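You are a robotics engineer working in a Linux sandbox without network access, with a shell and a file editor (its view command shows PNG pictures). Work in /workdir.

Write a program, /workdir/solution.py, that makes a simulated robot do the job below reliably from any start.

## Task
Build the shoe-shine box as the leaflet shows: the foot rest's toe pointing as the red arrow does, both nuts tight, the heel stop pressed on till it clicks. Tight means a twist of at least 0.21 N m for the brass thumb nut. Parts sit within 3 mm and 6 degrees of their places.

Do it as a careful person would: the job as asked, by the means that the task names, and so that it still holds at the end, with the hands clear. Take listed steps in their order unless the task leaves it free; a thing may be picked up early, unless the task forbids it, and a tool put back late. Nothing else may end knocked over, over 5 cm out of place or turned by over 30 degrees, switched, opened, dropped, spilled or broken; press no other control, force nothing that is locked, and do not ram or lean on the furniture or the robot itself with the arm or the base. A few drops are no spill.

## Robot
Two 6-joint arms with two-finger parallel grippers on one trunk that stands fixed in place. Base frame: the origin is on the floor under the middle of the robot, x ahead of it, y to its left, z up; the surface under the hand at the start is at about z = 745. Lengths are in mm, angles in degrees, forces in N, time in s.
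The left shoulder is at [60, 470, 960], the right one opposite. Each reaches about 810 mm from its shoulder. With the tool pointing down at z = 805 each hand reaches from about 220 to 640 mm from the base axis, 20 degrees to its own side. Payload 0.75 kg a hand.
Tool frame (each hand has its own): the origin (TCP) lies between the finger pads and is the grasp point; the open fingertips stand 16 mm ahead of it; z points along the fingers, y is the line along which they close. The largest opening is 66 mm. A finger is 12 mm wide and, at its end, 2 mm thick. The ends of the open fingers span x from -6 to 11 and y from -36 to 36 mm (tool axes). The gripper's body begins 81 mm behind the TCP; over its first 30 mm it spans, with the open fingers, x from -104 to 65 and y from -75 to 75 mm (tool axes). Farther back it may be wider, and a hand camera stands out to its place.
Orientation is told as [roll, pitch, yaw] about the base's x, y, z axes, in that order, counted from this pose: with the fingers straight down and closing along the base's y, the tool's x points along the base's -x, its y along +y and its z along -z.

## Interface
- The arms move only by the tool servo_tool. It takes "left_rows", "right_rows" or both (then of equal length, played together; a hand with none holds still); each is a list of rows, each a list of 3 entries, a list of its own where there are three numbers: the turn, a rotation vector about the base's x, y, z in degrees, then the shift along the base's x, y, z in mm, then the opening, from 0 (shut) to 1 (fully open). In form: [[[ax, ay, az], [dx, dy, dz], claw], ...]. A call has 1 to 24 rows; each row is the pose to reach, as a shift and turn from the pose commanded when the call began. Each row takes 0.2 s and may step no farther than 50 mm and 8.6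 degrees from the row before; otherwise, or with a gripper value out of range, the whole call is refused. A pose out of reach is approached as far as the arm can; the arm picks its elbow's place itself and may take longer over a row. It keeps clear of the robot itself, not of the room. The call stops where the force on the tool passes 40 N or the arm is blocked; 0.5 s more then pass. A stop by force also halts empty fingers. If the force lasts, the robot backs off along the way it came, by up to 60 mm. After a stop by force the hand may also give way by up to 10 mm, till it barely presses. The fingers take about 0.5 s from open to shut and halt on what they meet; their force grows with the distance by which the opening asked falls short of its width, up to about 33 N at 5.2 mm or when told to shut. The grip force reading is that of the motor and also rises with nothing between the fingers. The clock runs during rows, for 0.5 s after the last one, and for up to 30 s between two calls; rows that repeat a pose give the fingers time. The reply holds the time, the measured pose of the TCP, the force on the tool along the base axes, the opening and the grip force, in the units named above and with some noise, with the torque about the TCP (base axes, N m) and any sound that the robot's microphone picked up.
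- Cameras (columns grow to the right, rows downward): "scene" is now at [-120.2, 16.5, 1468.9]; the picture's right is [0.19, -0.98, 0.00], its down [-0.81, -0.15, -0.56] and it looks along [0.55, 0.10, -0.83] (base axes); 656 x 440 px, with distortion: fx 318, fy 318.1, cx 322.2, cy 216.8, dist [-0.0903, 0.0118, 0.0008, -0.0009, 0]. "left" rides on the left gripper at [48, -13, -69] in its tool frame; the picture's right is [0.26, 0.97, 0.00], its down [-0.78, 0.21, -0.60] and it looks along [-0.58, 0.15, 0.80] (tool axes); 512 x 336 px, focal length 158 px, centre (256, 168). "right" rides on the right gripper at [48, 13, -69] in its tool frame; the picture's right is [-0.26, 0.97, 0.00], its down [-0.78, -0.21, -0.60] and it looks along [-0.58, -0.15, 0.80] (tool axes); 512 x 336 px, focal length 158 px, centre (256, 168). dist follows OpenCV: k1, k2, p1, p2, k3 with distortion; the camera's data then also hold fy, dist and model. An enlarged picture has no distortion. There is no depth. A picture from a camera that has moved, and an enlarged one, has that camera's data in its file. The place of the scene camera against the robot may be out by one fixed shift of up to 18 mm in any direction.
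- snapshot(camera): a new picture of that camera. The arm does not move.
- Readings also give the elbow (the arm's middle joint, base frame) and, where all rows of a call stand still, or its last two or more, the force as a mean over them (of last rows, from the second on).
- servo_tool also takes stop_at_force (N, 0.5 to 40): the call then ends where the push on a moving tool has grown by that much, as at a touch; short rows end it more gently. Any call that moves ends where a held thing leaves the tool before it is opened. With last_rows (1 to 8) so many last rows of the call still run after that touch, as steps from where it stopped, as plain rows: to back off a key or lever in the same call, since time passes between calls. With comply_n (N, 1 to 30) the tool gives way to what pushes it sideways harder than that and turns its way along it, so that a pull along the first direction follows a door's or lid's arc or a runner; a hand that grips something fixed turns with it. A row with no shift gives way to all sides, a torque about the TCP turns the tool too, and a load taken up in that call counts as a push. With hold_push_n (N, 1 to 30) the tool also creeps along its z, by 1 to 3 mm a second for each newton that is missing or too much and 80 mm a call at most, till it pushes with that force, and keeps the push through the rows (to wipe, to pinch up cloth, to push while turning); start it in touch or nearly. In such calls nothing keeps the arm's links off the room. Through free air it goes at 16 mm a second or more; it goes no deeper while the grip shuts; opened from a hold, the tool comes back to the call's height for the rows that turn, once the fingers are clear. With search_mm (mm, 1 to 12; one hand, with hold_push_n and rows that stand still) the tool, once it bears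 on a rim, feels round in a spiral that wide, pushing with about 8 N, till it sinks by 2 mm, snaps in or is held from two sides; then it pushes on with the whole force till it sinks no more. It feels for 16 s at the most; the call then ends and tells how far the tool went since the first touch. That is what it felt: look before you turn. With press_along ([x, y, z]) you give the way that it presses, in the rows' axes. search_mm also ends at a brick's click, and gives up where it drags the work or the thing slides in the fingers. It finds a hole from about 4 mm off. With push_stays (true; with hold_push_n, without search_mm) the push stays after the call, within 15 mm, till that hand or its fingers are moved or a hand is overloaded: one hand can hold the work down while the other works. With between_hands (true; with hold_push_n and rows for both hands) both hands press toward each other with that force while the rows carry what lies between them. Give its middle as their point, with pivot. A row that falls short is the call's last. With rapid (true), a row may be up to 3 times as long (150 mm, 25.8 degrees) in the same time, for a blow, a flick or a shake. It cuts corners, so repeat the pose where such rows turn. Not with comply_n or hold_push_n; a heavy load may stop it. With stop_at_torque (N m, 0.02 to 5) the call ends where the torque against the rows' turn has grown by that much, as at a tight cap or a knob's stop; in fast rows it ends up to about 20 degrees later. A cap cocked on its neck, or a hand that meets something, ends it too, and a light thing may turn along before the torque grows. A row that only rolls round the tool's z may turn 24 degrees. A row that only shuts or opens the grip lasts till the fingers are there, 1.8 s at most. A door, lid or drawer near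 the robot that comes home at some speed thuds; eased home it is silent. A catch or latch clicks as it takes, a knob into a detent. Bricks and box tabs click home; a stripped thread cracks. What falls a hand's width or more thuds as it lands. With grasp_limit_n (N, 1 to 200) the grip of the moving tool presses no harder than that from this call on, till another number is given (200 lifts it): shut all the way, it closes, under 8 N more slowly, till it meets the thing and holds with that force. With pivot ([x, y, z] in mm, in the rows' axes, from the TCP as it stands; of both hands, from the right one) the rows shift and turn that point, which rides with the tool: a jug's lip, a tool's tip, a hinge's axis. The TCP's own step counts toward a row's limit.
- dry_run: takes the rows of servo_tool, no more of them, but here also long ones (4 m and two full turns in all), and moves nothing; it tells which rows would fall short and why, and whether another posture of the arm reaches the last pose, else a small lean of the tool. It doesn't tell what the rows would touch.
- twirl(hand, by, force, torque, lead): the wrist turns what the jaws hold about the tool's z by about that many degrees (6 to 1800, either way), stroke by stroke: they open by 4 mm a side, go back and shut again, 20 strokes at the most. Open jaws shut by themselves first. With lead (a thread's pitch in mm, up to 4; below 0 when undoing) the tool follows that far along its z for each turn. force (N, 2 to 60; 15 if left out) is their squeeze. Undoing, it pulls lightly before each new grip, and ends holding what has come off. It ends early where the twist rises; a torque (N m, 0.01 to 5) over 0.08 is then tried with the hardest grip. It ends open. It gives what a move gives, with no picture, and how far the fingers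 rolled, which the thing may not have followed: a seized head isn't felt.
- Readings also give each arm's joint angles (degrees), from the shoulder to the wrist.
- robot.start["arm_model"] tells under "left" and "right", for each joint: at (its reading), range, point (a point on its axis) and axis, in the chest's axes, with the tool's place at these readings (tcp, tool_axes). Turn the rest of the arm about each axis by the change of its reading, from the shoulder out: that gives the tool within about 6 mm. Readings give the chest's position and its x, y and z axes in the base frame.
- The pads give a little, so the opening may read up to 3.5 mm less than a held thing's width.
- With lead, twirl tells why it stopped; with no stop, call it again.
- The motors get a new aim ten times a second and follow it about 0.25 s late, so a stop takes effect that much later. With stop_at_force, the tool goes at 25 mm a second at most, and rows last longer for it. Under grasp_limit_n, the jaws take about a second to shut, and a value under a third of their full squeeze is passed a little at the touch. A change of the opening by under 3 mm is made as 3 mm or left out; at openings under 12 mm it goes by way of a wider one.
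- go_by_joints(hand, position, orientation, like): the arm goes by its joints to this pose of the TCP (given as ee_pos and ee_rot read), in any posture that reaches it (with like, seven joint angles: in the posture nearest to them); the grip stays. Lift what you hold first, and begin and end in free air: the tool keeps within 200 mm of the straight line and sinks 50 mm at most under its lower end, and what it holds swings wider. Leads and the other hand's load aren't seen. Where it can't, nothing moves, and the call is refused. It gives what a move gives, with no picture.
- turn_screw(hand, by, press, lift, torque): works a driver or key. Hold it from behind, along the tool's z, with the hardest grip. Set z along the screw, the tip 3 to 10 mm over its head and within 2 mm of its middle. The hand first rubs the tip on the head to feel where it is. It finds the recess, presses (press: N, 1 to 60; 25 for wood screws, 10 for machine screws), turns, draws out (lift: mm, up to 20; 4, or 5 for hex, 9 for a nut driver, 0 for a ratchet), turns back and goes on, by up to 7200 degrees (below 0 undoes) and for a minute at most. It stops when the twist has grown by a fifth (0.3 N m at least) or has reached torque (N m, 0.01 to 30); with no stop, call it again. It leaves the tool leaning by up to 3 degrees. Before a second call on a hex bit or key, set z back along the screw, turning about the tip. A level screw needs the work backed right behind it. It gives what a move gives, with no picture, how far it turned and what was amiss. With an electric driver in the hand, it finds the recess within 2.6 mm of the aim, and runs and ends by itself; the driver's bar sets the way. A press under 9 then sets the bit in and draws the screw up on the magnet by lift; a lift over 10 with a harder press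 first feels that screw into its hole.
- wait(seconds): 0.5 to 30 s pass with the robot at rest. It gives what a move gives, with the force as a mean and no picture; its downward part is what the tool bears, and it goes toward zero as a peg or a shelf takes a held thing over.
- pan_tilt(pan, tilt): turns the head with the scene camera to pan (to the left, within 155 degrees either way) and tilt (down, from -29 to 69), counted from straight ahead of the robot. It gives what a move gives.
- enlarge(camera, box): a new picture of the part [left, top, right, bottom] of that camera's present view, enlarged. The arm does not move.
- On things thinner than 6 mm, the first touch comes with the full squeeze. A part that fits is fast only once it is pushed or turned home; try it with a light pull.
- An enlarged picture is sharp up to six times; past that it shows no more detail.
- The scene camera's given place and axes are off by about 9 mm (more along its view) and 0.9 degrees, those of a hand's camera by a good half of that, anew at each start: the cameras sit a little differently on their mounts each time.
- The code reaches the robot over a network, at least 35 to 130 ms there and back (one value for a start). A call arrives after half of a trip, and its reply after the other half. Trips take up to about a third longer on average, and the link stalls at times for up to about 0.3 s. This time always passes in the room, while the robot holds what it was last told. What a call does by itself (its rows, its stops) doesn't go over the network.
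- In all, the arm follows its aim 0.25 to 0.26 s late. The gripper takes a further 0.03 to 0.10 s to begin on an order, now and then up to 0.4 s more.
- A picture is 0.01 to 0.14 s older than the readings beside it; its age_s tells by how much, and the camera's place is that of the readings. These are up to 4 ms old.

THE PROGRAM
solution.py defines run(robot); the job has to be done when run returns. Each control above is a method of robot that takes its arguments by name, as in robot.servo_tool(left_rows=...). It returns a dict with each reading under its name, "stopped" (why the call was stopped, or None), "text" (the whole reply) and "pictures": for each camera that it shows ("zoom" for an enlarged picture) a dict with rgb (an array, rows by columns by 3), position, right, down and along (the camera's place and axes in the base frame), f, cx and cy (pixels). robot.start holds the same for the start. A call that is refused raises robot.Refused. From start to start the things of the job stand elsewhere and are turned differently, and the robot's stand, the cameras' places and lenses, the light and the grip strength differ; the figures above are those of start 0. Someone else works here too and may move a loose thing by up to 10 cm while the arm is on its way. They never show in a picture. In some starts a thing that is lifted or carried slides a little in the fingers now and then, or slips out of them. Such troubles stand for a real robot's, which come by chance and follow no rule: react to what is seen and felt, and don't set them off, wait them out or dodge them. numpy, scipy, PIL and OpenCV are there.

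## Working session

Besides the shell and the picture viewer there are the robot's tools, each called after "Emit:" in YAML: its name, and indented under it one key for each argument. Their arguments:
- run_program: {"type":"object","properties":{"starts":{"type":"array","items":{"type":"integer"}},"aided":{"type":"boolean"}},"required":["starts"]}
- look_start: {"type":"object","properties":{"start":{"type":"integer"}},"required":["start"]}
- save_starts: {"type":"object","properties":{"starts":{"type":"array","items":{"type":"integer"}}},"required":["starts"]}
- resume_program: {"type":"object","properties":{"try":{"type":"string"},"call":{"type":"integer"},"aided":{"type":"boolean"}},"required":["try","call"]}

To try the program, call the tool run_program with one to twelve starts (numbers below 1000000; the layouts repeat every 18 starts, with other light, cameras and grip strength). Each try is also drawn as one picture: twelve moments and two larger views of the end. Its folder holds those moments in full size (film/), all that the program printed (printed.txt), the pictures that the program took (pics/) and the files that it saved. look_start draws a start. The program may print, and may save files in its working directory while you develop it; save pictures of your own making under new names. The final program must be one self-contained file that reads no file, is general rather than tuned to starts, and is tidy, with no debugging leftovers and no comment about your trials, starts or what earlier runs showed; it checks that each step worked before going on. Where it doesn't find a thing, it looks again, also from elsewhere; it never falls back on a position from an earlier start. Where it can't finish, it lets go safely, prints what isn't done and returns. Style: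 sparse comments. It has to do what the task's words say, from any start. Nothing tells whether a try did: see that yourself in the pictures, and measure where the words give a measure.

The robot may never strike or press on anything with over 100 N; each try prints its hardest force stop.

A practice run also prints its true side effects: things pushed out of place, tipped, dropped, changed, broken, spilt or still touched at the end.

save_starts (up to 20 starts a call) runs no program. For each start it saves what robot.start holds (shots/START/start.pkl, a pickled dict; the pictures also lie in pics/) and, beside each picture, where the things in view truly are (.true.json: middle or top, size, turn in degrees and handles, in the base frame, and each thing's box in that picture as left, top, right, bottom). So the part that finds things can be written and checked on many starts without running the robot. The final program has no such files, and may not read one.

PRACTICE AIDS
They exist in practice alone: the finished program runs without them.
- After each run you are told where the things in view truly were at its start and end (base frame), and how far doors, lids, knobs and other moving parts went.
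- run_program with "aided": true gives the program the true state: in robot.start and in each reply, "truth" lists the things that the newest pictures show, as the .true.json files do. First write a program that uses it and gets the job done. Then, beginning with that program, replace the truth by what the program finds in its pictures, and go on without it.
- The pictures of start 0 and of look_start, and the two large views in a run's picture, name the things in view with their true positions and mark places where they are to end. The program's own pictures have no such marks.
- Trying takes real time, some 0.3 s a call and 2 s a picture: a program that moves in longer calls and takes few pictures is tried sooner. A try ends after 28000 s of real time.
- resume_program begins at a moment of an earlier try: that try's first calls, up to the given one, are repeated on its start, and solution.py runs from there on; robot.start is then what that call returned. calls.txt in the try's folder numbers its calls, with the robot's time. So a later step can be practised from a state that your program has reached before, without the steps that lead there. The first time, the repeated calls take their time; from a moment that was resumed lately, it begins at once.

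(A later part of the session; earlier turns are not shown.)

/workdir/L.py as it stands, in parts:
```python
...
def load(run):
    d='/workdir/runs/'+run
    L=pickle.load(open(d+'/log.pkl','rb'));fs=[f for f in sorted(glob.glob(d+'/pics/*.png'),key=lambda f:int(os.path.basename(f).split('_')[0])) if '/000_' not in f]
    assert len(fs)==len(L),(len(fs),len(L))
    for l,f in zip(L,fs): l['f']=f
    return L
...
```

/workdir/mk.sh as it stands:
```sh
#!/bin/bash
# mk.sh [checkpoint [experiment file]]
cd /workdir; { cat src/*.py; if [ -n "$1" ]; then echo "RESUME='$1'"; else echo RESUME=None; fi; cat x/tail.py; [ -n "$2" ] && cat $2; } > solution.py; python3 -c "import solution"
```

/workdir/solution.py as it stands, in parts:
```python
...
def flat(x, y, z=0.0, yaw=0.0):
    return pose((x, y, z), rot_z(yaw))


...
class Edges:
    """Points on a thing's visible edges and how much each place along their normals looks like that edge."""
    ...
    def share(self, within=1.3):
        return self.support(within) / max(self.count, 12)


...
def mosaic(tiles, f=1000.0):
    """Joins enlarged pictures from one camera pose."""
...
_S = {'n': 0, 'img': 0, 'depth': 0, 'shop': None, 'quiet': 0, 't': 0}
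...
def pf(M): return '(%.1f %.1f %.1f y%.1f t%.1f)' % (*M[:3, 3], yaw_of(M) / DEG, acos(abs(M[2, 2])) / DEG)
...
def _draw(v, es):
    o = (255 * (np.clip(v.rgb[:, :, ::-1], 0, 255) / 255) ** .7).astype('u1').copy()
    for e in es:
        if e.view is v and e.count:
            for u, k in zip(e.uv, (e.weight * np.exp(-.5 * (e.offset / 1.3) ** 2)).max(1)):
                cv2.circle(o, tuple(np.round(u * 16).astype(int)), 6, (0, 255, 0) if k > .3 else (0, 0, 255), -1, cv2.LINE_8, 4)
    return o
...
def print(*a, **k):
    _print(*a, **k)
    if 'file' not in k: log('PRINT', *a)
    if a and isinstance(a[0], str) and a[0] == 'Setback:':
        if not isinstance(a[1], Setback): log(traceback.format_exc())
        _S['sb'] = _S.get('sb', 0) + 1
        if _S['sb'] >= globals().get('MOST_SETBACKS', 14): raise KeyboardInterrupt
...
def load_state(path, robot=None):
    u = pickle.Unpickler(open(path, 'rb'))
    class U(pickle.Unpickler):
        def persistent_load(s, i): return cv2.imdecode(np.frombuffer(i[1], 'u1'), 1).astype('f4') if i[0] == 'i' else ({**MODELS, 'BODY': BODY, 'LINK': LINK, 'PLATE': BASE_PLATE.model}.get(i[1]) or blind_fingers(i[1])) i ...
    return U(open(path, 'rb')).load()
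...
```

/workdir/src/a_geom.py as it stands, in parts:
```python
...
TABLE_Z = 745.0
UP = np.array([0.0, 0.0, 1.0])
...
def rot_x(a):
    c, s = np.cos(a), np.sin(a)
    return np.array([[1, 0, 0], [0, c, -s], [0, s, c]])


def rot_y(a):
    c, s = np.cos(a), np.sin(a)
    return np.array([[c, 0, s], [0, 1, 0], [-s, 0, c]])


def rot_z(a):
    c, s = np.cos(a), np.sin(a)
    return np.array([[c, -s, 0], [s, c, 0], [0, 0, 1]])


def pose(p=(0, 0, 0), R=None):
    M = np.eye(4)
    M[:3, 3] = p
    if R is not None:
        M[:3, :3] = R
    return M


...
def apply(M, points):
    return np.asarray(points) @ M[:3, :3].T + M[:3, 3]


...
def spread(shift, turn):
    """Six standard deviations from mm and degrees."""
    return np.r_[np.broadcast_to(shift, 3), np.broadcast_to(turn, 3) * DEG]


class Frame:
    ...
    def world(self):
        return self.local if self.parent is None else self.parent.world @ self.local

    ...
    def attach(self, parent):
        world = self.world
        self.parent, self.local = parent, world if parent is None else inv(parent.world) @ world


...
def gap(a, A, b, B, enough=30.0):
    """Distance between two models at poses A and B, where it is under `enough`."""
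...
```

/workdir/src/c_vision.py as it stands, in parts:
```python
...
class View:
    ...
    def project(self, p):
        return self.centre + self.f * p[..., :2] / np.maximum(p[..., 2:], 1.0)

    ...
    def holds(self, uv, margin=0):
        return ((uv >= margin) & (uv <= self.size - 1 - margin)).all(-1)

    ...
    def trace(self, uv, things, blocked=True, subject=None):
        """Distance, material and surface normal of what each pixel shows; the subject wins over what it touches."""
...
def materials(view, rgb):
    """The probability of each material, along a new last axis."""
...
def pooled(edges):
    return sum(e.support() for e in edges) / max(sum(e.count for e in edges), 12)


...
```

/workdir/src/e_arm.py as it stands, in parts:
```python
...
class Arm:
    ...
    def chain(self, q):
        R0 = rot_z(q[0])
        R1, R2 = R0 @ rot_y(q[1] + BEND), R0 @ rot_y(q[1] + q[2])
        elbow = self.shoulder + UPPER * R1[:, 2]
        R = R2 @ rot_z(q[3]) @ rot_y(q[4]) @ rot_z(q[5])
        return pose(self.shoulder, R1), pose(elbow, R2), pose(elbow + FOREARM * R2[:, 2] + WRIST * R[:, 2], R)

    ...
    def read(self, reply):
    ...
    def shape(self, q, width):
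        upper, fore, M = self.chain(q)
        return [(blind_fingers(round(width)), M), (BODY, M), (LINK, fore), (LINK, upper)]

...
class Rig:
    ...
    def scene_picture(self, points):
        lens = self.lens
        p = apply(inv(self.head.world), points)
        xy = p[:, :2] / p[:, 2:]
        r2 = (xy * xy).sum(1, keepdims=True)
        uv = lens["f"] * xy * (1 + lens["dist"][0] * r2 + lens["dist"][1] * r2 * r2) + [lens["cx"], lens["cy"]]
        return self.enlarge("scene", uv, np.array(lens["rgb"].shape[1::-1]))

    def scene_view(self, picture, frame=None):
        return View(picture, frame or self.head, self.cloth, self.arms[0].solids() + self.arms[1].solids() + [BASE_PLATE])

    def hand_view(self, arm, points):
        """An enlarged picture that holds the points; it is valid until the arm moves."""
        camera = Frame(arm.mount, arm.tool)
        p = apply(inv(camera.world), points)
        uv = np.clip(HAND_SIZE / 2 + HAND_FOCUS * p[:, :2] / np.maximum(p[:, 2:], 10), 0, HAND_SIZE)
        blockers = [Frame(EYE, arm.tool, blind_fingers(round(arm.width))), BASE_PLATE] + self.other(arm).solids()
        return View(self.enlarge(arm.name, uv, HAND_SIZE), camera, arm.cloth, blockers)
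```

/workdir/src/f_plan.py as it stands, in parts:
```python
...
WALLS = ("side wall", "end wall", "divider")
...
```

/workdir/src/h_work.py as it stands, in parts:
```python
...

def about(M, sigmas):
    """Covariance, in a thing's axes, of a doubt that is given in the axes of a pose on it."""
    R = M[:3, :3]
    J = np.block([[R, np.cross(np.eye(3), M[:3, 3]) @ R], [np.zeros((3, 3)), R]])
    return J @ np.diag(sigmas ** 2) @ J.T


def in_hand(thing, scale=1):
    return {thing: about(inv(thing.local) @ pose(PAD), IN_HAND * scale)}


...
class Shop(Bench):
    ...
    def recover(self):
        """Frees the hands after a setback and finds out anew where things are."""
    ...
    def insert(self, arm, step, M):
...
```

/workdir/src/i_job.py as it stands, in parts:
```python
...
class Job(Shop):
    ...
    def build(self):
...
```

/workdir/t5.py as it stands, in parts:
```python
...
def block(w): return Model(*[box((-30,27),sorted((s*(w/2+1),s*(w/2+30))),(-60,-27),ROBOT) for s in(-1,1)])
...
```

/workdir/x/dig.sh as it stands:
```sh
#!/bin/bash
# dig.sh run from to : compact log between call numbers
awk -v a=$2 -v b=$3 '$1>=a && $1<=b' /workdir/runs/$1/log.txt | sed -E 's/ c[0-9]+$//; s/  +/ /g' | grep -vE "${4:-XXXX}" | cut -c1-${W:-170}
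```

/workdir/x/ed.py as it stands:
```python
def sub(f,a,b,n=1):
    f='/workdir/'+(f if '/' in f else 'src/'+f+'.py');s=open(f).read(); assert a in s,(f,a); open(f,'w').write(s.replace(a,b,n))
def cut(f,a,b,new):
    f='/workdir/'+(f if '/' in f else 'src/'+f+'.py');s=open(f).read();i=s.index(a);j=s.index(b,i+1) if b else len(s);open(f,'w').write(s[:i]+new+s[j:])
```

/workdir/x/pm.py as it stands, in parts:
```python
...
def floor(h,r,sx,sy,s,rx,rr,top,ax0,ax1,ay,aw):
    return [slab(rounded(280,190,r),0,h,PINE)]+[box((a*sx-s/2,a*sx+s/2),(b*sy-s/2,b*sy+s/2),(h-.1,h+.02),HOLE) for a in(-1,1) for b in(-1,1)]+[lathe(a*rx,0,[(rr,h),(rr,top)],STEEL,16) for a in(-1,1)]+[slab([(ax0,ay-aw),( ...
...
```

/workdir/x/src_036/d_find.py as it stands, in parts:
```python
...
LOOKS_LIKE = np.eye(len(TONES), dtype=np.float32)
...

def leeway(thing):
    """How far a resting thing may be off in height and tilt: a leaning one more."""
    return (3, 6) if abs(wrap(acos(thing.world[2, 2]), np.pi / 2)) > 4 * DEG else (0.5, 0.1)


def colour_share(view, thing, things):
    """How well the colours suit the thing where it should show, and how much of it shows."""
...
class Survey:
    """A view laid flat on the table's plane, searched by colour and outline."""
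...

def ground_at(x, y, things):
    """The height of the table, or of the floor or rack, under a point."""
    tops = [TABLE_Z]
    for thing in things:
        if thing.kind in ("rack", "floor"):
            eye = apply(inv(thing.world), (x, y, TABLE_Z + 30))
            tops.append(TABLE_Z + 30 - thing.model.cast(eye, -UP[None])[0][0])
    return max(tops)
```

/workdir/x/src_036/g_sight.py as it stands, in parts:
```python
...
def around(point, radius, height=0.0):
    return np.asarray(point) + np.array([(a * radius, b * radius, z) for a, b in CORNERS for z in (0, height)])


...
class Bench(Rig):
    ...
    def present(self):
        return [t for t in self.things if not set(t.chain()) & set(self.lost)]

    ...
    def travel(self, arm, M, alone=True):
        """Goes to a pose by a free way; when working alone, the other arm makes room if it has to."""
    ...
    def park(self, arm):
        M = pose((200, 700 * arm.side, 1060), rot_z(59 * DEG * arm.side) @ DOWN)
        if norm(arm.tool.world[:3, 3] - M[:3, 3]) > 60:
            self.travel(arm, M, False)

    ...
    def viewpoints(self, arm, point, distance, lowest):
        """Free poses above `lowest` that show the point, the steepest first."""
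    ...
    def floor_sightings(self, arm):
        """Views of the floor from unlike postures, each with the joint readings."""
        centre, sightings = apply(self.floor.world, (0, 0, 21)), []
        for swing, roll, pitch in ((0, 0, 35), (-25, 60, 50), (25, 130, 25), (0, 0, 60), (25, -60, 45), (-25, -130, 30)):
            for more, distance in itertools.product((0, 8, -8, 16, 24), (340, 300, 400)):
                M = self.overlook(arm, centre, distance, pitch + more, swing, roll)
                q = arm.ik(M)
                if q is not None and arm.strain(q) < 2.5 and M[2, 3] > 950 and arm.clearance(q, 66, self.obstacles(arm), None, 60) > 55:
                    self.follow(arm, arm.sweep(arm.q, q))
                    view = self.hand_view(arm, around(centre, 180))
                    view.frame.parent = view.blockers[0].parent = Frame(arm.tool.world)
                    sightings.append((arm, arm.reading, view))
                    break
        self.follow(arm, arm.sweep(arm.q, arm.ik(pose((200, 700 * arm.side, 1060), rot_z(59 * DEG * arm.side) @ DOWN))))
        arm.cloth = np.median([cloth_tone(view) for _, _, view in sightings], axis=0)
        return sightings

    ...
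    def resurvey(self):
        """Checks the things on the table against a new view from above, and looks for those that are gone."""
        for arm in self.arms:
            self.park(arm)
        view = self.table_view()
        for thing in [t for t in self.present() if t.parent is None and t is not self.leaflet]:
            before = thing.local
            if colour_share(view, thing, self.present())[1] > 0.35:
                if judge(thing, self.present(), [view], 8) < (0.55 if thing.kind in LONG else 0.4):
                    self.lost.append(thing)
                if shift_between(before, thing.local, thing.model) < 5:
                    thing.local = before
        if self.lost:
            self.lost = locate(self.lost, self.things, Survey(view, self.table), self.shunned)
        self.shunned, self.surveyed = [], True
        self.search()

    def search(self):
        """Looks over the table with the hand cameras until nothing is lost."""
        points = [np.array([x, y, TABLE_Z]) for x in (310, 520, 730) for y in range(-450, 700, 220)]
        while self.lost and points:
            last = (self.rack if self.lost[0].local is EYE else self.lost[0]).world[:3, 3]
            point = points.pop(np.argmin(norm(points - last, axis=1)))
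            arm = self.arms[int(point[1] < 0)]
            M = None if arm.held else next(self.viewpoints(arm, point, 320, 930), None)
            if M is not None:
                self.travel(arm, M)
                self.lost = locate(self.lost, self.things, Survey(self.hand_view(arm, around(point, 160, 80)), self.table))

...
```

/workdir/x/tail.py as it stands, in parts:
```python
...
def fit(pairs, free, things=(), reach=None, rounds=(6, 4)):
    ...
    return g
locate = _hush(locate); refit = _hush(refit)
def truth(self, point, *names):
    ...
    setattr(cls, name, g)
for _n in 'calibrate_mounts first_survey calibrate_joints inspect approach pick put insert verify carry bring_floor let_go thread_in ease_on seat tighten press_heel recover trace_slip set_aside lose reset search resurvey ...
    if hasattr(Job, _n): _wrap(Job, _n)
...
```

View /workdir/runs/037_start2049/film.png

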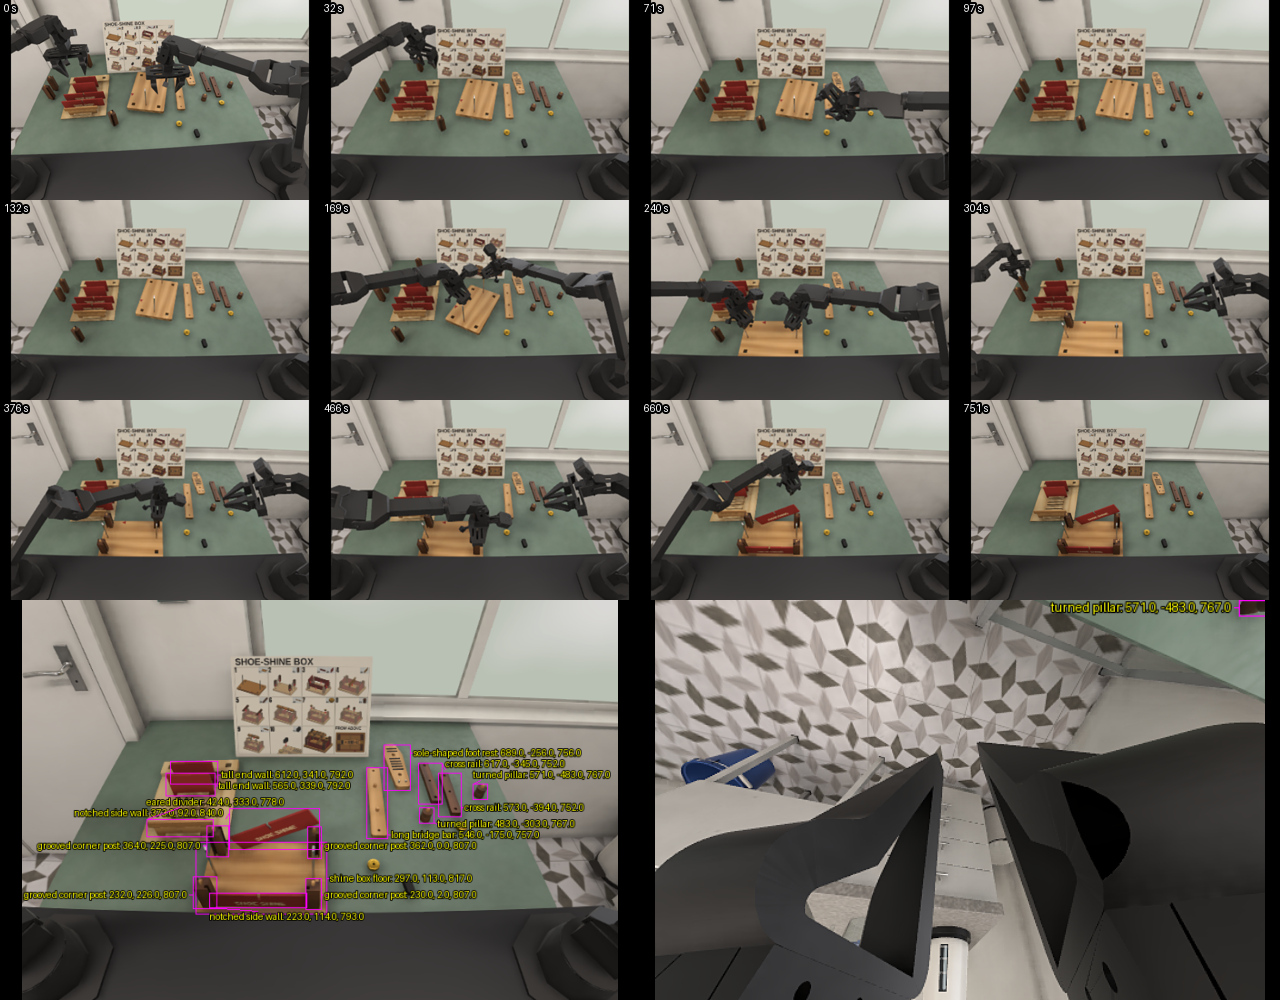

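```bash
cd /workdir; cat x/mock.py; ls runs/037_start2049/ck | sort -n | tr '\n' ' '; sed -n '324,332p' runs/037_start2049/calls.txt | cut -c1-150
```

```text
"""mock.py layout [slip:N:height] [move:N] : kinematic stand-in, only to smoke-test the program's logic"""
import sys,os,pickle,time,shutil;sys.path.insert(0,'/workdir')
import solution as S
from solution import *
print=S._print if hasattr(S,'_print') else print
W=pickle.load(open('/workdir/x/worlds.pkl','rb'))
def rgb_of(m,n):
    h0,h1,b=TONE_MEAN[m]+[-.25,-.1,0];b+=.45*(abs(n[2])-.7)+.16*n[0]+.09*n[1];g=b-(h0+h1)/3;return np.clip(np.exp([g+h0,g,g+h1])-6,0,255)
def render(C,f,cx,cy,w,h,solids):
    im=np.zeros((h*2,w*2,3),'u1');im[:]=(60,55,50);Z=np.zeros((h*2,w*2),'f4');f,cx,cy=2*f,2*cx-.5,2*cy-.5;Ci=inv(C)
    for model,M in solids:
        P=Ci@M;c=apply(P,model.centre)
        if c[2]+model.radius<5 or model.radius<400 and c[2]>model.radius and (abs(f*c[0]/c[2]+cx-w)-w>2*f*model.radius/(c[2]-model.radius)): continue
        if not hasattr(model,'polys'):
            model.polys=[]
            for pl,k in zip(model.planes,model.owner):
                p=model.solids[k];p=p[abs(p@pl[:3]+pl[3])<.03]
                if len(p)>2: d=p-p.mean(0);u=unit(d[0]);model.polys.append((p[np.argsort(np.arctan2(d@np.cross(pl[:3],u),d@u))],pl[:3],model.material[k]))
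        for p,n,m in model.polys:
            p=apply(P,p);nc=P[:3,:3]@n;d=nc@p[0]
            if d>=0 or p[:,2].max()<8: continue
            if p[:,2].min()<8:
                o=[]
                for a,b in zip(p,np.roll(p,-1,0)):
                    if a[2]>=8:o.append(a)
                    if (a[2]-8)*(b[2]-8)<0:o.append(a+(b-a)*(8-a[2])/(b[2]-a[2]))
                p=np.array(o)
            uv=f*p[:,:2]/p[:,2:]+[cx,cy];lo=np.maximum(np.floor(uv.min(0)),0).astype(int);hi=np.minimum(np.ceil(uv.max(0))+1,[2*w,2*h]).astype(int)
            if (hi<=lo).any(): continue
            k=np.zeros((hi-lo)[::-1],'u1');cv2.fillPoly(k,[np.clip((uv-lo)*16,-2**27,2**27).round().astype('i4')],1,8,4)
            z=((nc[0]*(np.arange(lo[0],hi[0])-cx)/f/d).astype('f4')[None]+((nc[1]*(np.arange(lo[1],hi[1])-cy)/f+nc[2])/d).astype('f4')[:,None])
            R=np.s_[lo[1]:hi[1],lo[0]:hi[0]];k=(k>0)&(z>Z[R]);Z[R][k]=z[k];im[R][k]=rgb_of(RED if m==STEEL and len(p)==3 else m,M[:3,:3]@n)
    return cv2.resize(im,(w,h),interpolation=cv2.INTER_AREA)
class Mock:
    class Refused(Exception): pass
    def __init__(s,k,opts):
        s.T=[Frame(M,kind=kk) for kk,M in W[k][0]];s.rack,s.floor=[[t for t in s.T if t.kind==kk][0] for kk in('rack','floor')];s.T+=[Frame(flat(x,0,6,np.pi/2),s.rack,kind=kk) for x,kk in RACK_SLOTS]
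        s.table=Model(slab(W[k][1],700,745,CLOTH),step=50);s.arms={n:Arm(n) for n in('left','right')};s.t=0;s.opts=opts;s.picks=0;s.steps=[x for g in leaflet_steps() for x in g];s.n=0
        for a in s.arms.values(): a.reading=a.ik(pose((350,170*a.side,1030),DOWN));a.cmd=a.fk(a.reading);a.width=66;a.tool.local=a.cmd;a.rod=None
        s.head=pose((-120,0,1469),rot_y(48*DEG)@np.array([[0,0,1],[-1,0,0],[0,-1,0.]]));s.start=s.reply()
    def reply(s,stopped=None,**k):
        r=dict(time=s.t,stopped=stopped,text=k.pop('text',''),pictures=k)
        for n,a in s.arms.items():
            M=a.fk(a.reading);r.update({n+'_joint angles':np.insert(a.reading/DEG*([-1,1,1,-1,1,-1] if a.side>0 else 1),2,0),n+'_ee_pos':M[:3,3],n+'_ee_rot':Rotation.from_matrix(M[:3,:3]@DOWN).as_euler('xyz',degrees=True),n+'_grip_width':a.width,n+'_wrist_force':[0,0,0],n+'_wrist_torque':[0,0,getattr(a,'tw',0)]})
        return r
    def seat(s,t):
        for st in s.steps:
            if st.kind==t.kind:
                for M in st.poses:
                    d=untwist(inv(s.floor.world@M)@t.world)
                    if norm(d[:2])<5 and norm(d[3:5])<.2 and (abs(wrap(d[5],np.pi/2 if t.kind=='post' else 7))<.15 or t.kind in ROUND): return M@flat(0,0,0,round(d[5]/np.pi*2)*np.pi/2),d[2]
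    def drop(s,a):
        t=a.held;a.held=None;st=s.seat(t);t.attach(None)
        a.tw=0
        if st: t.parent,t.local=s.floor,raised(st[0],max(getattr(t,'h',6.5),0) if t.kind=='nut' else 1.2*(t.kind=='heel stop'));return
        if t.kind in WALLS:
            L=inv(s.rack.world)@t.world
            if abs(L[1,3])<30 and L[2,3]<60: t.parent,t.local=s.rack,flat(round(L[0,3]/47)*47,L[1,3],6,np.pi/2);return
            t.local=t.local@pose(R=rot_x(np.pi/2))
        if t.kind=='post' and t.world[2,3]>790: t.local=t.local@pose(R=rot_x(np.pi/2))
        c=apply(t.world,t.model.centre);t.local=rest_on(t.kind,levelled(t.world[:3,:3]),*c[:2],ground_at(*c[:2],s.T))
    def fingers(s,a,w):
        if w>a.width+.1:
            if a.held: s.drop(a)
            a.rod=None;a.width=w
        elif not a.held and a.rod is None and w<a.width-.1:
            M=a.tool.world;best=(w,None)
            for t in s.T:
                P=inv(t.world)@M
                for pad in([4,0,12],[1,0,8],[7,0,14]):
                    d=[t.model.cast(apply(P,np.array(pad)+[0,e*(a.width/2+1.5),0]),-e*P[None,:3,1])[0][0] for e in SIGNS]
                    if max(d)<a.width+3 and a.width+3-sum(d)-1>best[0]: best=(a.width+3-sum(d)-1,t)
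            a.width,t=best
            if t is s.floor: a.rod=inv(t.world)@M
            elif t: t.attach(a.tool);a.held=t;s.picks+=1;a.z0=t.world[2,3];a.rest=t.world
    def go(s,a,M):
        q=a.ik(M,True)
        if q is None: print('mock: out of reach');return
        q=q+a.sag(q);b=a.band(q);q0=a.reading[5];a.reading=np.clip(a.reading,q-b,q+b);a.tool.local=a.fk(a.reading);t=a.held
        if t:
            st=s.seat(t);low=st[1] if st else apply(t.world,t.model.corners)[:,2].min()-745
            if st and t.kind=='nut':
                t.h=getattr(t,'h',6.5)-max(a.reading[5]-q0,0)/2/np.pi;a.tw=max(-t.h,0)*360*.005;low-=max(t.h,0)
            if st and t.kind=='heel stop': low-=1.2
            if low<0: a.reading=a.ik(raised(a.tool.local,-low),True);a.tool.local=a.fk(a.reading)
    def servo_tool(s,left_rows=None,right_rows=None,**k):
        rows={n:r for n,r in(('left',left_rows),('right',right_rows)) if r};A={n:s.arms[n].cmd for n in rows};n_=len(next(iter(rows.values())));assert 0<n_<25 and all(len(r)==n_ for r in rows.values());s.t+=.5;text=''
        for i in range(n_):
            s.t+=.2
            for n,r in rows.items():
                a=s.arms[n];v,d,c=r[i];M=pose(A[n][:3,3]+d,rotmat(np.array(v)*DEG)@A[n][:3,:3]);assert norm(M[:3,3]-a.cmd[:3,3])<50 and (norm(rv:=rotvec(M[:3,:3]@a.cmd[:3,:3].T))<8.6*DEG or norm(rv)<24*DEG and norm(np.cross(rv,M[:3,2]))<.01) and 0<=c<=1
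                a.cmd=M;s.go(a,M);s.fingers(a,66*c)
                if getattr(a,'tw',0)>k.get('stop_at_torque',9): a.cmd=a.fk(a.reading-a.sag(a.reading));return s.reply('stopped in row 1: the torque grew by the amount asked')
                for t in s.T:
                    if t.kind=='heel stop' and t.parent is s.floor and a.width<3 and t.local[2,3]>181.5 and norm((p:=apply(inv(t.world)@a.tool.world,TIP))[:2])<12 and p[2]<8: t.local=raised(t.local,-1.2);text='heard: snap'
                for o in list(s.opts):
                    if o[0]=='slip' and a.held and s.picks==int(o[1]) and a.held.world[2,3]-a.z0>float(o[2]):
                        s.opts.remove(o);print('mock: slip',a.held.kind);s.drop(a);a.width=0
                        for x in rows: b=s.arms[x];b.cmd=b.fk(b.reading-b.sag(b.reading))
                        return s.reply('stopped in row %d (%s hand): the held thing left the tool; the commanded pose is now the measured one'%(i,n))
                    if o[0]=='move' and not a.held and s.picks==int(o[1]) and a.width>15:
                        for t in s.T:
                            if t.parent is None and t.kind not in('rack','leaflet') and o in s.opts and (t.kind=='floor')==(len(o)>4) and norm(t.world[:3,3]-M[:3,3])<(250 if len(o)>4 else 150): s.opts.remove(o);t.local=flat(float(o[2]),float(o[3]))@t.local;print('mock: moved',t.kind)
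            L,R=s.arms.values()
            if L.rod is not None and R.rod is not None:
                p=[apply(a.tool.world,PAD) for a in(L,R)];q=[apply(a.rod,PAD) for a in(L,R)];yaw=np.arctan2(*(p[0]-p[1])[1::-1])-np.arctan2(*(q[0]-q[1])[1::-1]);c=(p[0]+p[1])/2-rot_z(yaw)@(q[0]+q[1])/2;s.floor.local=flat(*c[:2],745,yaw)
        return s.reply(text=text)
    def go_by_joints(s,hand,position,orientation,like):
        a=s.arms[hand];a.cmd=pose(position,Rotation.from_euler('xyz',orientation,degrees=True).as_matrix()@DOWN);s.go(a,a.cmd);return s.reply()
    def twirl(s,hand,by,force=15,torque=None,lead=0):
        a=s.arms[hand];s.fingers(a,0);s.go(a,raised(a.cmd,-12));s.fingers(a,a.width+8);a.cmd=a.tool.world;return s.reply(text=os.environ.get('TWIRL','twirl'))
    def wait(s,seconds): return s.reply()
    def pan_tilt(s,pan,tilt): return s.reply()
    def snapshot(s,camera): C=s.head;return s.reply(scene=dict(rgb=np.zeros((440,656,3),'u1'),position=C[:3,3],right=C[:3,0],down=C[:3,1],along=C[:3,2],f=318,cx=328,cy=220,dist=[0]*5))
    def enlarge(s,camera,box):
        C,f,w,h=(s.head,318,656,440) if camera=='scene' else (s.arms[camera].tool.world@s.arms[camera].mount,157.8,512,336)
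        assert 0<=box[0]<box[2]<=w and 0<=box[1]<box[3]<=h
        z=min(w/(box[2]-box[0]),h/(box[3]-box[1]));cx,cy=(w/2-box[0])*z,(h/2-box[1])*z
        solids=[(s.table,EYE),(BASE_PLATE.model,EYE)]+[(t.model,t.world) for t in s.T]+[x for n,a in s.arms.items() for x in a.shape(a.reading,a.width)[:1 if n==camera else 4]]
        return s.reply(zoom=dict(rgb=render(C,f*z,cx,cy,w,h,solids),f=f*z,cx=cx,cy=cy))
k=int(sys.argv[1]);d='/tmp/mock%d'%k+os.environ.get('TAG','');shutil.rmtree(d,True);os.makedirs(d);os.chdir(d);S.DUMP=False;m=Mock(k,[o.split(':') for o in sys.argv[2:]]);t0=time.time();S.run(m)
print('mock',k,'in box:',sum(t.parent is m.floor for t in m.T),'%.0fs'%(time.time()-t0))
57.pkl 73.pkl 80.pkl 137.pkl 167.pkl 170.pkl 199.pkl 234.pkl 236.pkl 238.pkl 255.pkl 289.pkl 317.pkl 341.pkl 345.pkl 359.pkl 371.pkl 383.pkl 395.pkl 407.pkl 419.pkl 423.pkl 437.pkl 324 523.3 s servo_tool
325 523.4 s enlarge
326 526.9 s servo_tool
327 527.9 s servo_tool
328 528.8 s servo_tool
329 530.0 s servo_tool
330 531.7 s servo_tool
331 537.2 s servo_tool
332 538.6 s servo_tool
```

```bash
cd /workdir; export OMP_NUM_THREADS=1 OPENBLAS_NUM_THREADS=1; cp -r src x/src_037; python3 - <<'E'
import sys; sys.path.insert(0,'x')
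from ed import *
sub('d_find', '''def ground_at(x, y, things):''', '''def skin(model, count=160):
    """Points on a model's hull, from its middle, and their normals scaled by the area that each stands for."""
    hull = ConvexHull(model.body)
    corners = hull.points[hull.simplices] - model.centre
    area = norm(np.cross(corners[:, 1] - corners[:, 0], corners[:, 2] - corners[:, 0]), axis=1) / 2
    k = np.searchsorted(np.cumsum(area), (np.arange(count) + 0.5) * area.sum() / count)
    weights = np.random.default_rng(0).dirichlet((1, 1, 1), count)
    return np.einsum("ij,ijk->ik", weights, corners[k]), hull.equations[k, :3] * area.sum() / count


def colour_gain(view, thing, others, step=4):
    """A function that rates poses of the thing by how much of its colour they cover that the others leave unexplained."""
    grid = np.stack(np.meshgrid(*(np.arange(0, n, step) for n in view.size)), -1)
    depth, material, _ = view.trace(grid.reshape(-1, 2), others)
    odds = materials(view, view.colours(grid)).reshape(len(depth), -1)
    own, known = odds @ LOOKS_LIKE[thing.model.material[0]], (odds * LOOKS_LIKE[material]).sum(1)
    gain, (points, normals), camera = own * (1 - known) - 0.7 * (1 - own), skin(thing.model), inv(view.frame.world)
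    scale = apply(camera, thing.world[:3, 3])[2] ** 2

    def rate(turns, centres):
        axes = (camera[:3, :3] @ turns).transpose(0, 2, 1)
        p = points @ axes + apply(camera, centres)[:, None]
        uv = view.project(p)
        cells = (uv / step).round().astype(int)
        at = np.ravel_multi_index((cells[..., 1], cells[..., 0]), grid.shape[:2], mode="clip")
        area = scale * np.maximum(-(normals @ axes * p).sum(2), 0) / np.maximum(p[..., 2], 60) ** 3
        return (area * gain[at] * (view.holds(uv) & (norm(p, axis=2) < depth[at] + 4))).sum(1)

    return rate


def find_fallen(thing, things, views, count=3000):
    """Finds a thing that may lie at any slant near where it was; tells whether the pictures bear the pose out."""
    model, others, rng = thing.model, [t for t in things if t is not thing], np.random.default_rng()
    ratings, middle = [colour_gain(view, thing, others) for view in views], pose(model.centre)
    turns, centres = thing.world[None, :3, :3], (thing.world @ middle)[None, :3, 3]
    for size in np.geomspace(70, 3, 20):
        k, steps = rng.integers(len(turns), size=count), rng.normal(0, size, (count, 6)) * rng.random((count, 2)).repeat(3, 1)
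        turns, centres = Rotation.from_rotvec(steps[:, 3:], degrees=True).as_matrix() @ turns[k], centres[k] + steps[:, :3]
        best = np.argsort(-sum(rate(turns, centres) for rate in ratings))[:100]
        turns, centres = turns[best], centres[best]
    flips, trials = [np.eye(3), rot_x(np.pi), rot_y(np.pi), rot_z(np.pi)], []
    for R, centre, flip in [(R, centre, flip) for R, centre in zip(turns[::50], centres[::50]) for flip in flips]:
        thing.local = pose(centre, R @ flip) @ inv(middle)
        for doubt, reach in ((6, 30), (2, 10)):
            edges, _ = fit([(view, thing) for view in views], {thing: about(middle, spread(doubt, doubt))}, others, reach)
        trials.append((pooled(edges) + 0.03 * thing.local[2, 2], thing.local))
    share, thing.local = max(trials, key=lambda t: t[0])
    colours, shown = np.array([colour_share(view, thing, others) for view in views]).T
    return share > 0.35 and colours @ shown > 0.5 * shown.sum() and all(gap(model, thing.world, t.model, t.world, 0) > -5 for t in others)


def ground_at(x, y, things):''')
cut('h_work', 'def about(M, sigmas):', 'def in_hand(', '')
sub('d_find', '''def leeway(thing):''', '''def about(M, sigmas):
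    """Covariance, in a thing's axes, of a doubt that is given in the axes of a pose on it."""
    R = M[:3, :3]
    J = np.block([[R, np.cross(np.eye(3), M[:3, 3]) @ R], [np.zeros((3, 3)), R]])
    return J @ np.diag(sigmas ** 2) @ J.T


def leeway(thing):''')
sub('g_sight', '''        if self.lost:
            self.lost = locate(self.lost, self.things, Survey(view, self.table), self.shunned)
''', '''        for thing in [t for t in self.lost if t.kind in WALLS or t.world[2, 3] > TABLE_Z + 40]:
            self.trace_fall(thing)
        if self.lost:
            self.lost = locate(self.lost, self.things, Survey(view, self.table), self.shunned)
''')
sub('g_sight', '''    def search(self):''', '''    def trace_fall(self, thing):
        """Looks from three sides for a part that may have come to rest on the box or the rack."""
        before, things = thing.local, self.present()
        point = np.r_[apply(thing.world, thing.model.centre)[:2], TABLE_Z + 50]
        zone = around(point - 50 * UP, 70 + thing.model.radius, 140)
        views = [self.scene_view(self.scene_picture(zone), Frame(self.head.world))]
        for arm in self.arms:
            M = None if arm.held else next(self.viewpoints(arm, point, 340, 980), None)
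            if M is not None:
                self.travel(arm, M)
                views.append(self.still_view(arm, zone))
                self.park(arm)
        for view in views:
            fit([(view, t) for t in things if t.chain()[-1] in (self.floor, self.rack)], {view.frame: spread(2, 0.4)}, things, 16, (5,))
        if find_fallen(thing, things, views) and (thing.kind in WALLS or apply(thing.world, thing.model.body)[:, 2].mean() > TABLE_Z + 24):
            thing.attach(self.floor)
            self.lost.remove(thing)
            self.looks[thing] = 0
        else:
            thing.local = before

    def search(self):''')
sub('g_sight', '''                    view = self.hand_view(arm, around(centre, 180))
                    view.frame.parent = view.blockers[0].parent = Frame(arm.tool.world)
                    sightings.append((arm, arm.reading, view))
''', '''                    sightings.append((arm, arm.reading, self.still_view(arm, around(centre, 180))))
''')
s=open('src/e_arm.py').read().rstrip('\n')+'''

    def still_view(self, arm, points):
        """A hand view that stays valid when the arm moves on."""
        view = self.hand_view(arm, points)
        view.frame.parent = view.blockers[0].parent = Frame(arm.tool.world)
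        return view
'''
open('src/e_arm.py','w').write(s)
E
cat x/ed.py; sed -n 1,20p src/h_work.py; sed -i "s/locate = _hush(locate); refit = _hush(refit)/locate = _hush(locate); refit = _hush(refit)\n_ff = _hush(find_fallen)\ndef find_fallen(thing, things, views, *a):\n    if DUMP and not _S['quiet']: os.makedirs('dump', exist_ok=True); _P(open('dump\/f%d.pkl' % _S['n'], 'wb')).dump((thing, things, views))\n    r = _ff(thing, things, views, *a)\n    if not _S['quiet']: fit([(v, thing) for v in views], {thing: spread(.1, .1)}, things); log('fallen', r, pf(thing.world))\n    return r/; s/search resurvey rake/search resurvey trace_fall rake/" x/tail.py; ./mk.sh
```

```text
def sub(f,a,b,n=1):
    f='/workdir/'+(f if '/' in f else 'src/'+f+'.py');s=open(f).read(); assert a in s,(f,a); open(f,'w').write(s.replace(a,b,n))
def cut(f,a,b,new):
    f='/workdir/'+(f if '/' in f else 'src/'+f+'.py');s=open(f).read();i=s.index(a);j=s.index(b,i+1) if b else len(s);open(f,'w').write(s[:i]+new+s[j:])


# ---------------------------------------------------------------- handling

STROKE, TIGHT = 140 * DEG, 0.3
IN_HAND = spread((1.5, 0.5, 1.5), (1, 2, 1))
TOE = np.array([45.0, 0.0, 168.0])


def in_hand(thing, scale=1):
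    return {thing: about(inv(thing.local) @ pose(PAD), IN_HAND * scale)}


def askew(end, a, b):
    """The pose that moves the points `end` and `-end` by a and b."""
    return pose((a + b) / 2, rotmat(np.cross(end, a - b) / (2 * end @ end + 1e-9)))


def beside(thing, misses):
    """Whether a part is too far aside to be in its mates; a wall's hidden ends tell little along its length."""
```

```bash
cd /tmp; export OMP_NUM_THREADS=1 OPENBLAS_NUM_THREADS=1; cat > /workdir/x/t_fall.py <<'E'
import sys, glob, re, time, json; sys.path.insert(0,'/workdir')
import solution as S
from solution import *
S._S['quiet']=1
R='/workdir/runs/037_start2049/'
shop,n,_=load_state(R+'ck/341.pkl')
def pic(f):
    d=json.load(open(f[:-4]+'.json')); d['rgb']=cv2.imread(f)[...,::-1]; return d
fs=sorted(glob.glob(R+'pics/*_zoom.png'))
from PIL import Image
cand=[f for f in fs if abs(json.load(open(f[:-4]+'.json'))['position'][2]-1469)<60]
view=shop.scene_view(mosaic([pic(f) for f in cand[-6:]]))
wall=[t for t in shop.things if t.kind=='side wall' and t.parent is None][0]
things=[t for t in shop.things if t is not wall]
pairs=load_state(R+'dump/222.pkl')[0]; v2=pairs[0][0]
for views in ([view],[view,v2],[view,v2]):
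    wall.local=shop.floor.world@flat(10,-73,115)
    t0=time.time(); ok=find_fallen(wall,things,views); print(ok,S.pf(wall.world),apply(wall.world,wall.model.centre),time.time()-t0, [round(Edges(v,wall,things,4).share(),2) for v in views])
ims=[cv2.resize(S._draw(v,[Edges(v,wall,things,4)]),(900,600)) for v in views]
cv2.imwrite('/workdir/v/a.png',np.hstack(ims))
E
python3 /workdir/x/t_fall.py
```

```text
True (412.3 98.5 827.6 y-63.2 t82.6) [385.42  93.96 831.11] 3.5539767742156982 [np.float64(0.4)]
False (394.3 101.2 846.8 y115.7 t78.9) [368.34  93.85 852.04] 4.9136364459991455 [np.float64(0.38), np.float64(0.01)]
True (388.2 99.3 854.9 y-64.2 t78.7) [361.85  93.35 860.32] 4.7458696365356445 [np.float64(0.39), 0.0]
```

View /workdir/v/a.png

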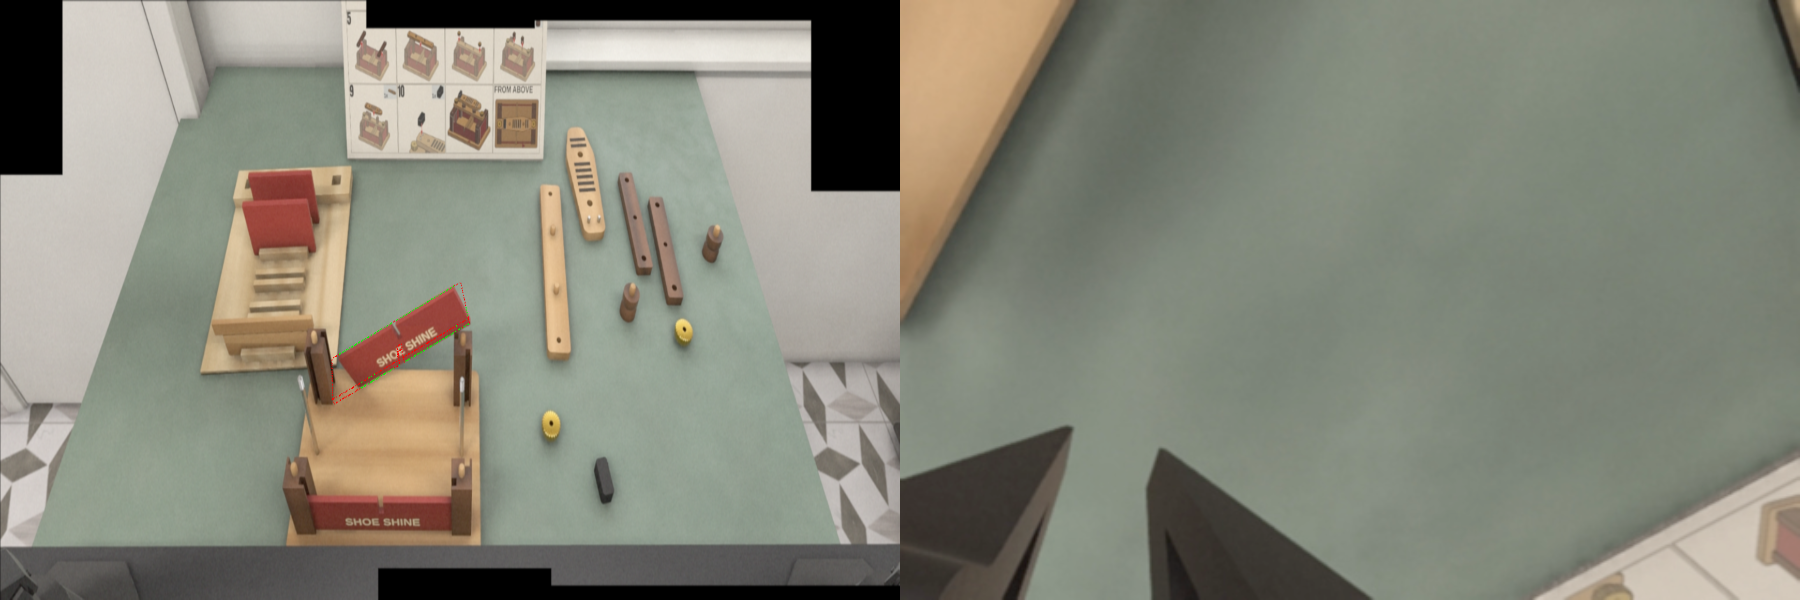

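```bash
cd /workdir; cat > x/e5.py <<'E'
MOST_SETBACKS = 3
def experiment(self, extra):
    wall = [t for t in self.things if t.kind == 'side wall' and t.parent is None][0]
    wall.local = self.floor.world @ flat(10, -73, 120)
    self.lost.append(wall)
    adv = Job.advance
    def advance(self):
        if self.arms[0].held is None and all(s.done for s in self.steps[1]): raise KeyboardInterrupt
        adv(self)
    Job.advance = advance
    self.recover(); self.build()
E
./mk.sh runs/037_start2049/ck/341.pkl x/e5.py
```

```text
(no output)
```

Emit:
resume_program:
  try: "037_start2049"
  call: 341

```text
start 2049: the program ran to its end; ended at 649 s after 53 calls; force stops 0; side effects: none; picture: runs/038_start2049/film.png
truly, at the start (base frame, mm): shine box floor middle [558.0, -9.0, 817.0], turned 169.0 degrees; grooved corner post middle [542.0, 530.0, 800.0], turned 76.0 degrees; grooved corner post middle [805.0, 368.0, 800.0], turned -125.0 degrees; grooved corner post middle [354.0, 166.0, 800.0], turned 36.0 degrees; grooved corner post middle [610.0, 530.0, 800.0], turned -170.0 degrees; notched side wall middle [471.0, 335.0, 778.0], turned -88.0 degrees; tall end wall middle [565.0, 339.0, 792.0], turned -88.0 degrees; notched side wall middle [518.0, 337.0, 778.0], turned -88.0 degrees; tall end wall middle [612.0, 341.0, 792.0], turned -88.0 degrees; eared divider middle [424.0, 333.0, 778.0], turned -88.0 degrees; cross rail middle [617.0, -345.0, 752.0], turned -88.0 degrees; turned pillar middle [483.0, -303.0, 767.0], turned -37.0 degrees; cross rail middle [573.0, -394.0, 752.0], turned 89.0 degrees; turned pillar middle [571.0, -483.0, 767.0], turned 104.0 degrees; long bridge bar middle [546.0, -175.0, 757.0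], turned -3.0 degrees; sole-shaped foot rest middle [689.0, -256.0, 756.0], turned 3.0 degrees
truly, at the end (base frame, mm): shine box floor middle [297.0, 113.0, 817.0], turned 90.0 degrees; grooved corner post middle [362.0, 1.0, 807.0], turned -90.0 degrees; grooved corner post middle [230.0, 2.0, 807.0], turned 180.0 degrees; grooved corner post middle [364.0, 225.0, 807.0], turned 0.0 degrees; grooved corner post middle [232.0, 226.0, 807.0], turned 89.0 degrees; notched side wall middle [223.0, 114.0, 793.0], turned -90.0 degrees; tall end wall middle [565.0, 339.0, 792.0], turned -88.0 degrees; notched side wall middle [370.0, 113.0, 793.0], turned -91.0 degrees; tall end wall middle [612.0, 341.0, 792.0], turned -88.0 degrees; eared divider middle [424.0, 333.0, 778.0], turned -88.0 degrees; cross rail middle [617.0, -345.0, 752.0], turned -88.0 degrees; turned pillar middle [483.0, -303.0, 767.0], turned -37.0 degrees; cross rail middle [573.0, -394.0, 752.0], turned 89.0 degrees; long bridge bar middle [546.0, -175.0, 757.0], turned -3.0 degrees; sole-shaped foot rest middle [689.0, -256.0, 756.0], turned 3.0 degrees; brass thumb nut middle [332.0, -143.0, 753.0], turned -107.0 degrees
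EXC KeyboardInterrupt()
placed 6 of 18
```

```bash
cd /workdir; W=200 x/dig.sh 038_start2049 341 400 "CK|-> (True|False)|fit#[0-9]+ (brid|foot|rail|pill|nut|heel|rack:0.[67])" | head -40; N=$(grep -B1 "fallen" runs/038_start2049/log.txt | grep -o "fit#[0-9]*" | head -1 | cut -c5-); python3 - $N <<'E'
import sys, cv2, glob, numpy as np
fs=sorted(glob.glob('/workdir/runs/038_start2049/ov/%03d_*.jpg'%int(sys.argv[1])))
cv2.imwrite('/workdir/v/a.png',np.hstack([cv2.resize(cv2.imread(f),(600,400)) for f in fs]))
E
```

```text
 341 recover t0
 341 resurvey t0
 341 park L t0
 341 park R t0
 347 fit#1 floo:0.65/322 side:0.77/293 post:0.58/252 post:0.74/149 post:0.56/146 post:0.68/191 | floo[-0.3 1.5 0.3 0.0 0.1 -0.0]
 347 fit#2 rack:0.58/279 divi:0.85/172 end :0.66/71 end :0.47/142 | rack[-3.3 -2.3 0.5 0.1 -0.0 -0.0]
 347 trace_fall side wall(376.2 120.5 865.0 y89.6 t0.0) t0
 351 park L t557
 356 park R t571
 358 fit#12 floo:0.64/316 rack:0.55/273 divi:0.78/166 side:0.80/273 end :0.62/66 end :0.62/49 post:0.57/237 post:0.74/142 post:0.56/139 post:0.70/173 | T[4.4 1.4 1.3 0.2 -0.3 0.1]
 358 fit#13 floo:0.60/204 rack:0.65/310 divi:0.86/127 side:0.31/166 end :0.77/55 post:0.66/122 post:0.39/157 post:0.57/79 | T[0.2 -0.7 1.4 -0.1 0.2 -0.1]
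 358 fit#14 floo:0.44/216 rack:0.62/250 side:0.39/178 end :0.59/37 end :0.69/45 post:0.55/178 post:0.61/161 | T[1.7 -1.3 1.2 -0.2 -0.3 -0.5]
 358 fit#15 side:0.61/677 | side[0.0 -0.0 0.0 0.0 -0.0 0.0]
 358 fallen True (379.8 76.7 815.3 y-89.5 t29.0)
 358 search t579
 358 approach L side wall(379.8 76.7 815.3 y-89.5 t29.0) g(16.2 0.0 52.5 y0.0 t6.0) t579
 360 inspect L side wall(379.8 76.7 815.3 y-89.5 t29.0) t597
 361 fit#16 floo:0.90/148 side:0.39/230 post:0.62/52 | T[0.3 0.0 0.8 0.0 -0.1 -0.0] floo[0.3 0.2 0.1 -0.0 -0.0 0.2] side[0.1 -0.2 0.2 -0.3 -0.0 -0.2]
 361 pick L side wall(378.4 76.6 816.0 y-89.7 t29.0) g(16.2 0.0 52.5 y0.0 t6.0) t597
 363 mv miss [-1.46 0.61 -0.88] [ 0.09 0.02 -0.04] F [ 0.5 -0.2 1.5] w 18.0
 367 fit#17 side:0.43/211 | side[-0.8 0.6 0.1 0.7 0.2 0.1]
 367 fit#18 side:0.43/209 | side[-1.5 0.6 0.7 0.8 0.5 0.1]
 367 fit#19 side:0.44/207 | side[-1.6 0.6 0.8 0.8 0.6 0.1]
 367 insert L side wall (0.0 -73.5 21.0 y180.0 t0.0) t604
 372 fit#20 side:0.51/216 | side[-0.1 -0.1 0.0 -0.2 0.1 -0.1]
 372 fit#21 side:0.51/213 | side[-0.3 -0.1 0.1 -0.2 0.2 -0.1]
 372 fit#22 side:0.50/216 | side[-0.4 -0.1 0.2 -0.1 0.3 -0.0]
 375 fit#23 floo:0.79/325 side:0.25/153 post:0.68/245 post:0.73/206 post:0.57/88 | T[0.5 -1.1 -1.0 -0.0 -0.1 0.1]
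 375 fit#24 floo:0.71/253 post:0.55/240 post:0.62/175 | T[2.5 1.7 -1.0 0.1 -0.2 -0.1]
 375 fit#25 floo:0.76/577 side:0.31/240 side:0.69/694 post:0.64/474 post:0.50/61 post:0.71/375 post:0.57/89 | T[-0.0 -0.5 2.8 -0.1 0.0 0.1] side[0.2 -0.2 -0.6 -0.3 -0.3 -0.0] floo[0.1 -0.5 0.0 0.0 0.0
 375 off [0.1 -0.6 4.0 -0.4 -0.3 -0.2]
 375 thread_in L (0.0 -73.5 21.0 y180.0 t0.0) . t617
 380 fit#26 floo:0.81/327 side:0.29/153 post:0.73/235 post:0.76/197 post:0.61/89 | T[0.4 -1.1 -1.0 -0.0 -0.1 0.2]
 380 fit#27 floo:0.71/253 post:0.57/229 post:0.65/170 | T[1.2 1.2 -0.3 0.1 -0.1 -0.0]
 380 fit#28 floo:0.77/580 side:0.32/219 side:0.69/675 post:0.65/465 post:0.47/56 post:0.71/365 post:0.61/89 | T[-0.2 -0.0 1.5 -0.1 -0.1 0.1] side[0.2 -0.0 0.2 0.0 -0.1 -0.0] floo[0.2 -0.2 0.0 0.0 0.0 
 380 off [0.5 0.0 -2.8 0.1 -0.5 -0.3]
 384 fit#29 floo:0.77/326 side:0.27/115 post:0.69/237 post:0.75/199 post:0.57/80 | T[-0.2 -1.3 -3.4 0.0 -0.0 0.2]
 384 fit#30 floo:0.67/227 post:0.51/229 post:0.64/122 | T[0.3 -1.7 0.3 -0.1 -0.0 0.0]
 384 fit#31 floo:0.73/554 side:0.30/184 side:0.70/666 post:0.60/461 post:0.45/56 post:0.71/323 post:0.57/78 | T[0.3 0.5 1.5 0.0 -0.0 0.2] side[0.6 -0.0 -0.3 -0.1 -0.5 -0.0] floo[0.1 0.2 0.0 -0.0 0.0 -
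 384 off [-1.3 -0.4 -4.7 -0.3 -0.6 -0.2]
```

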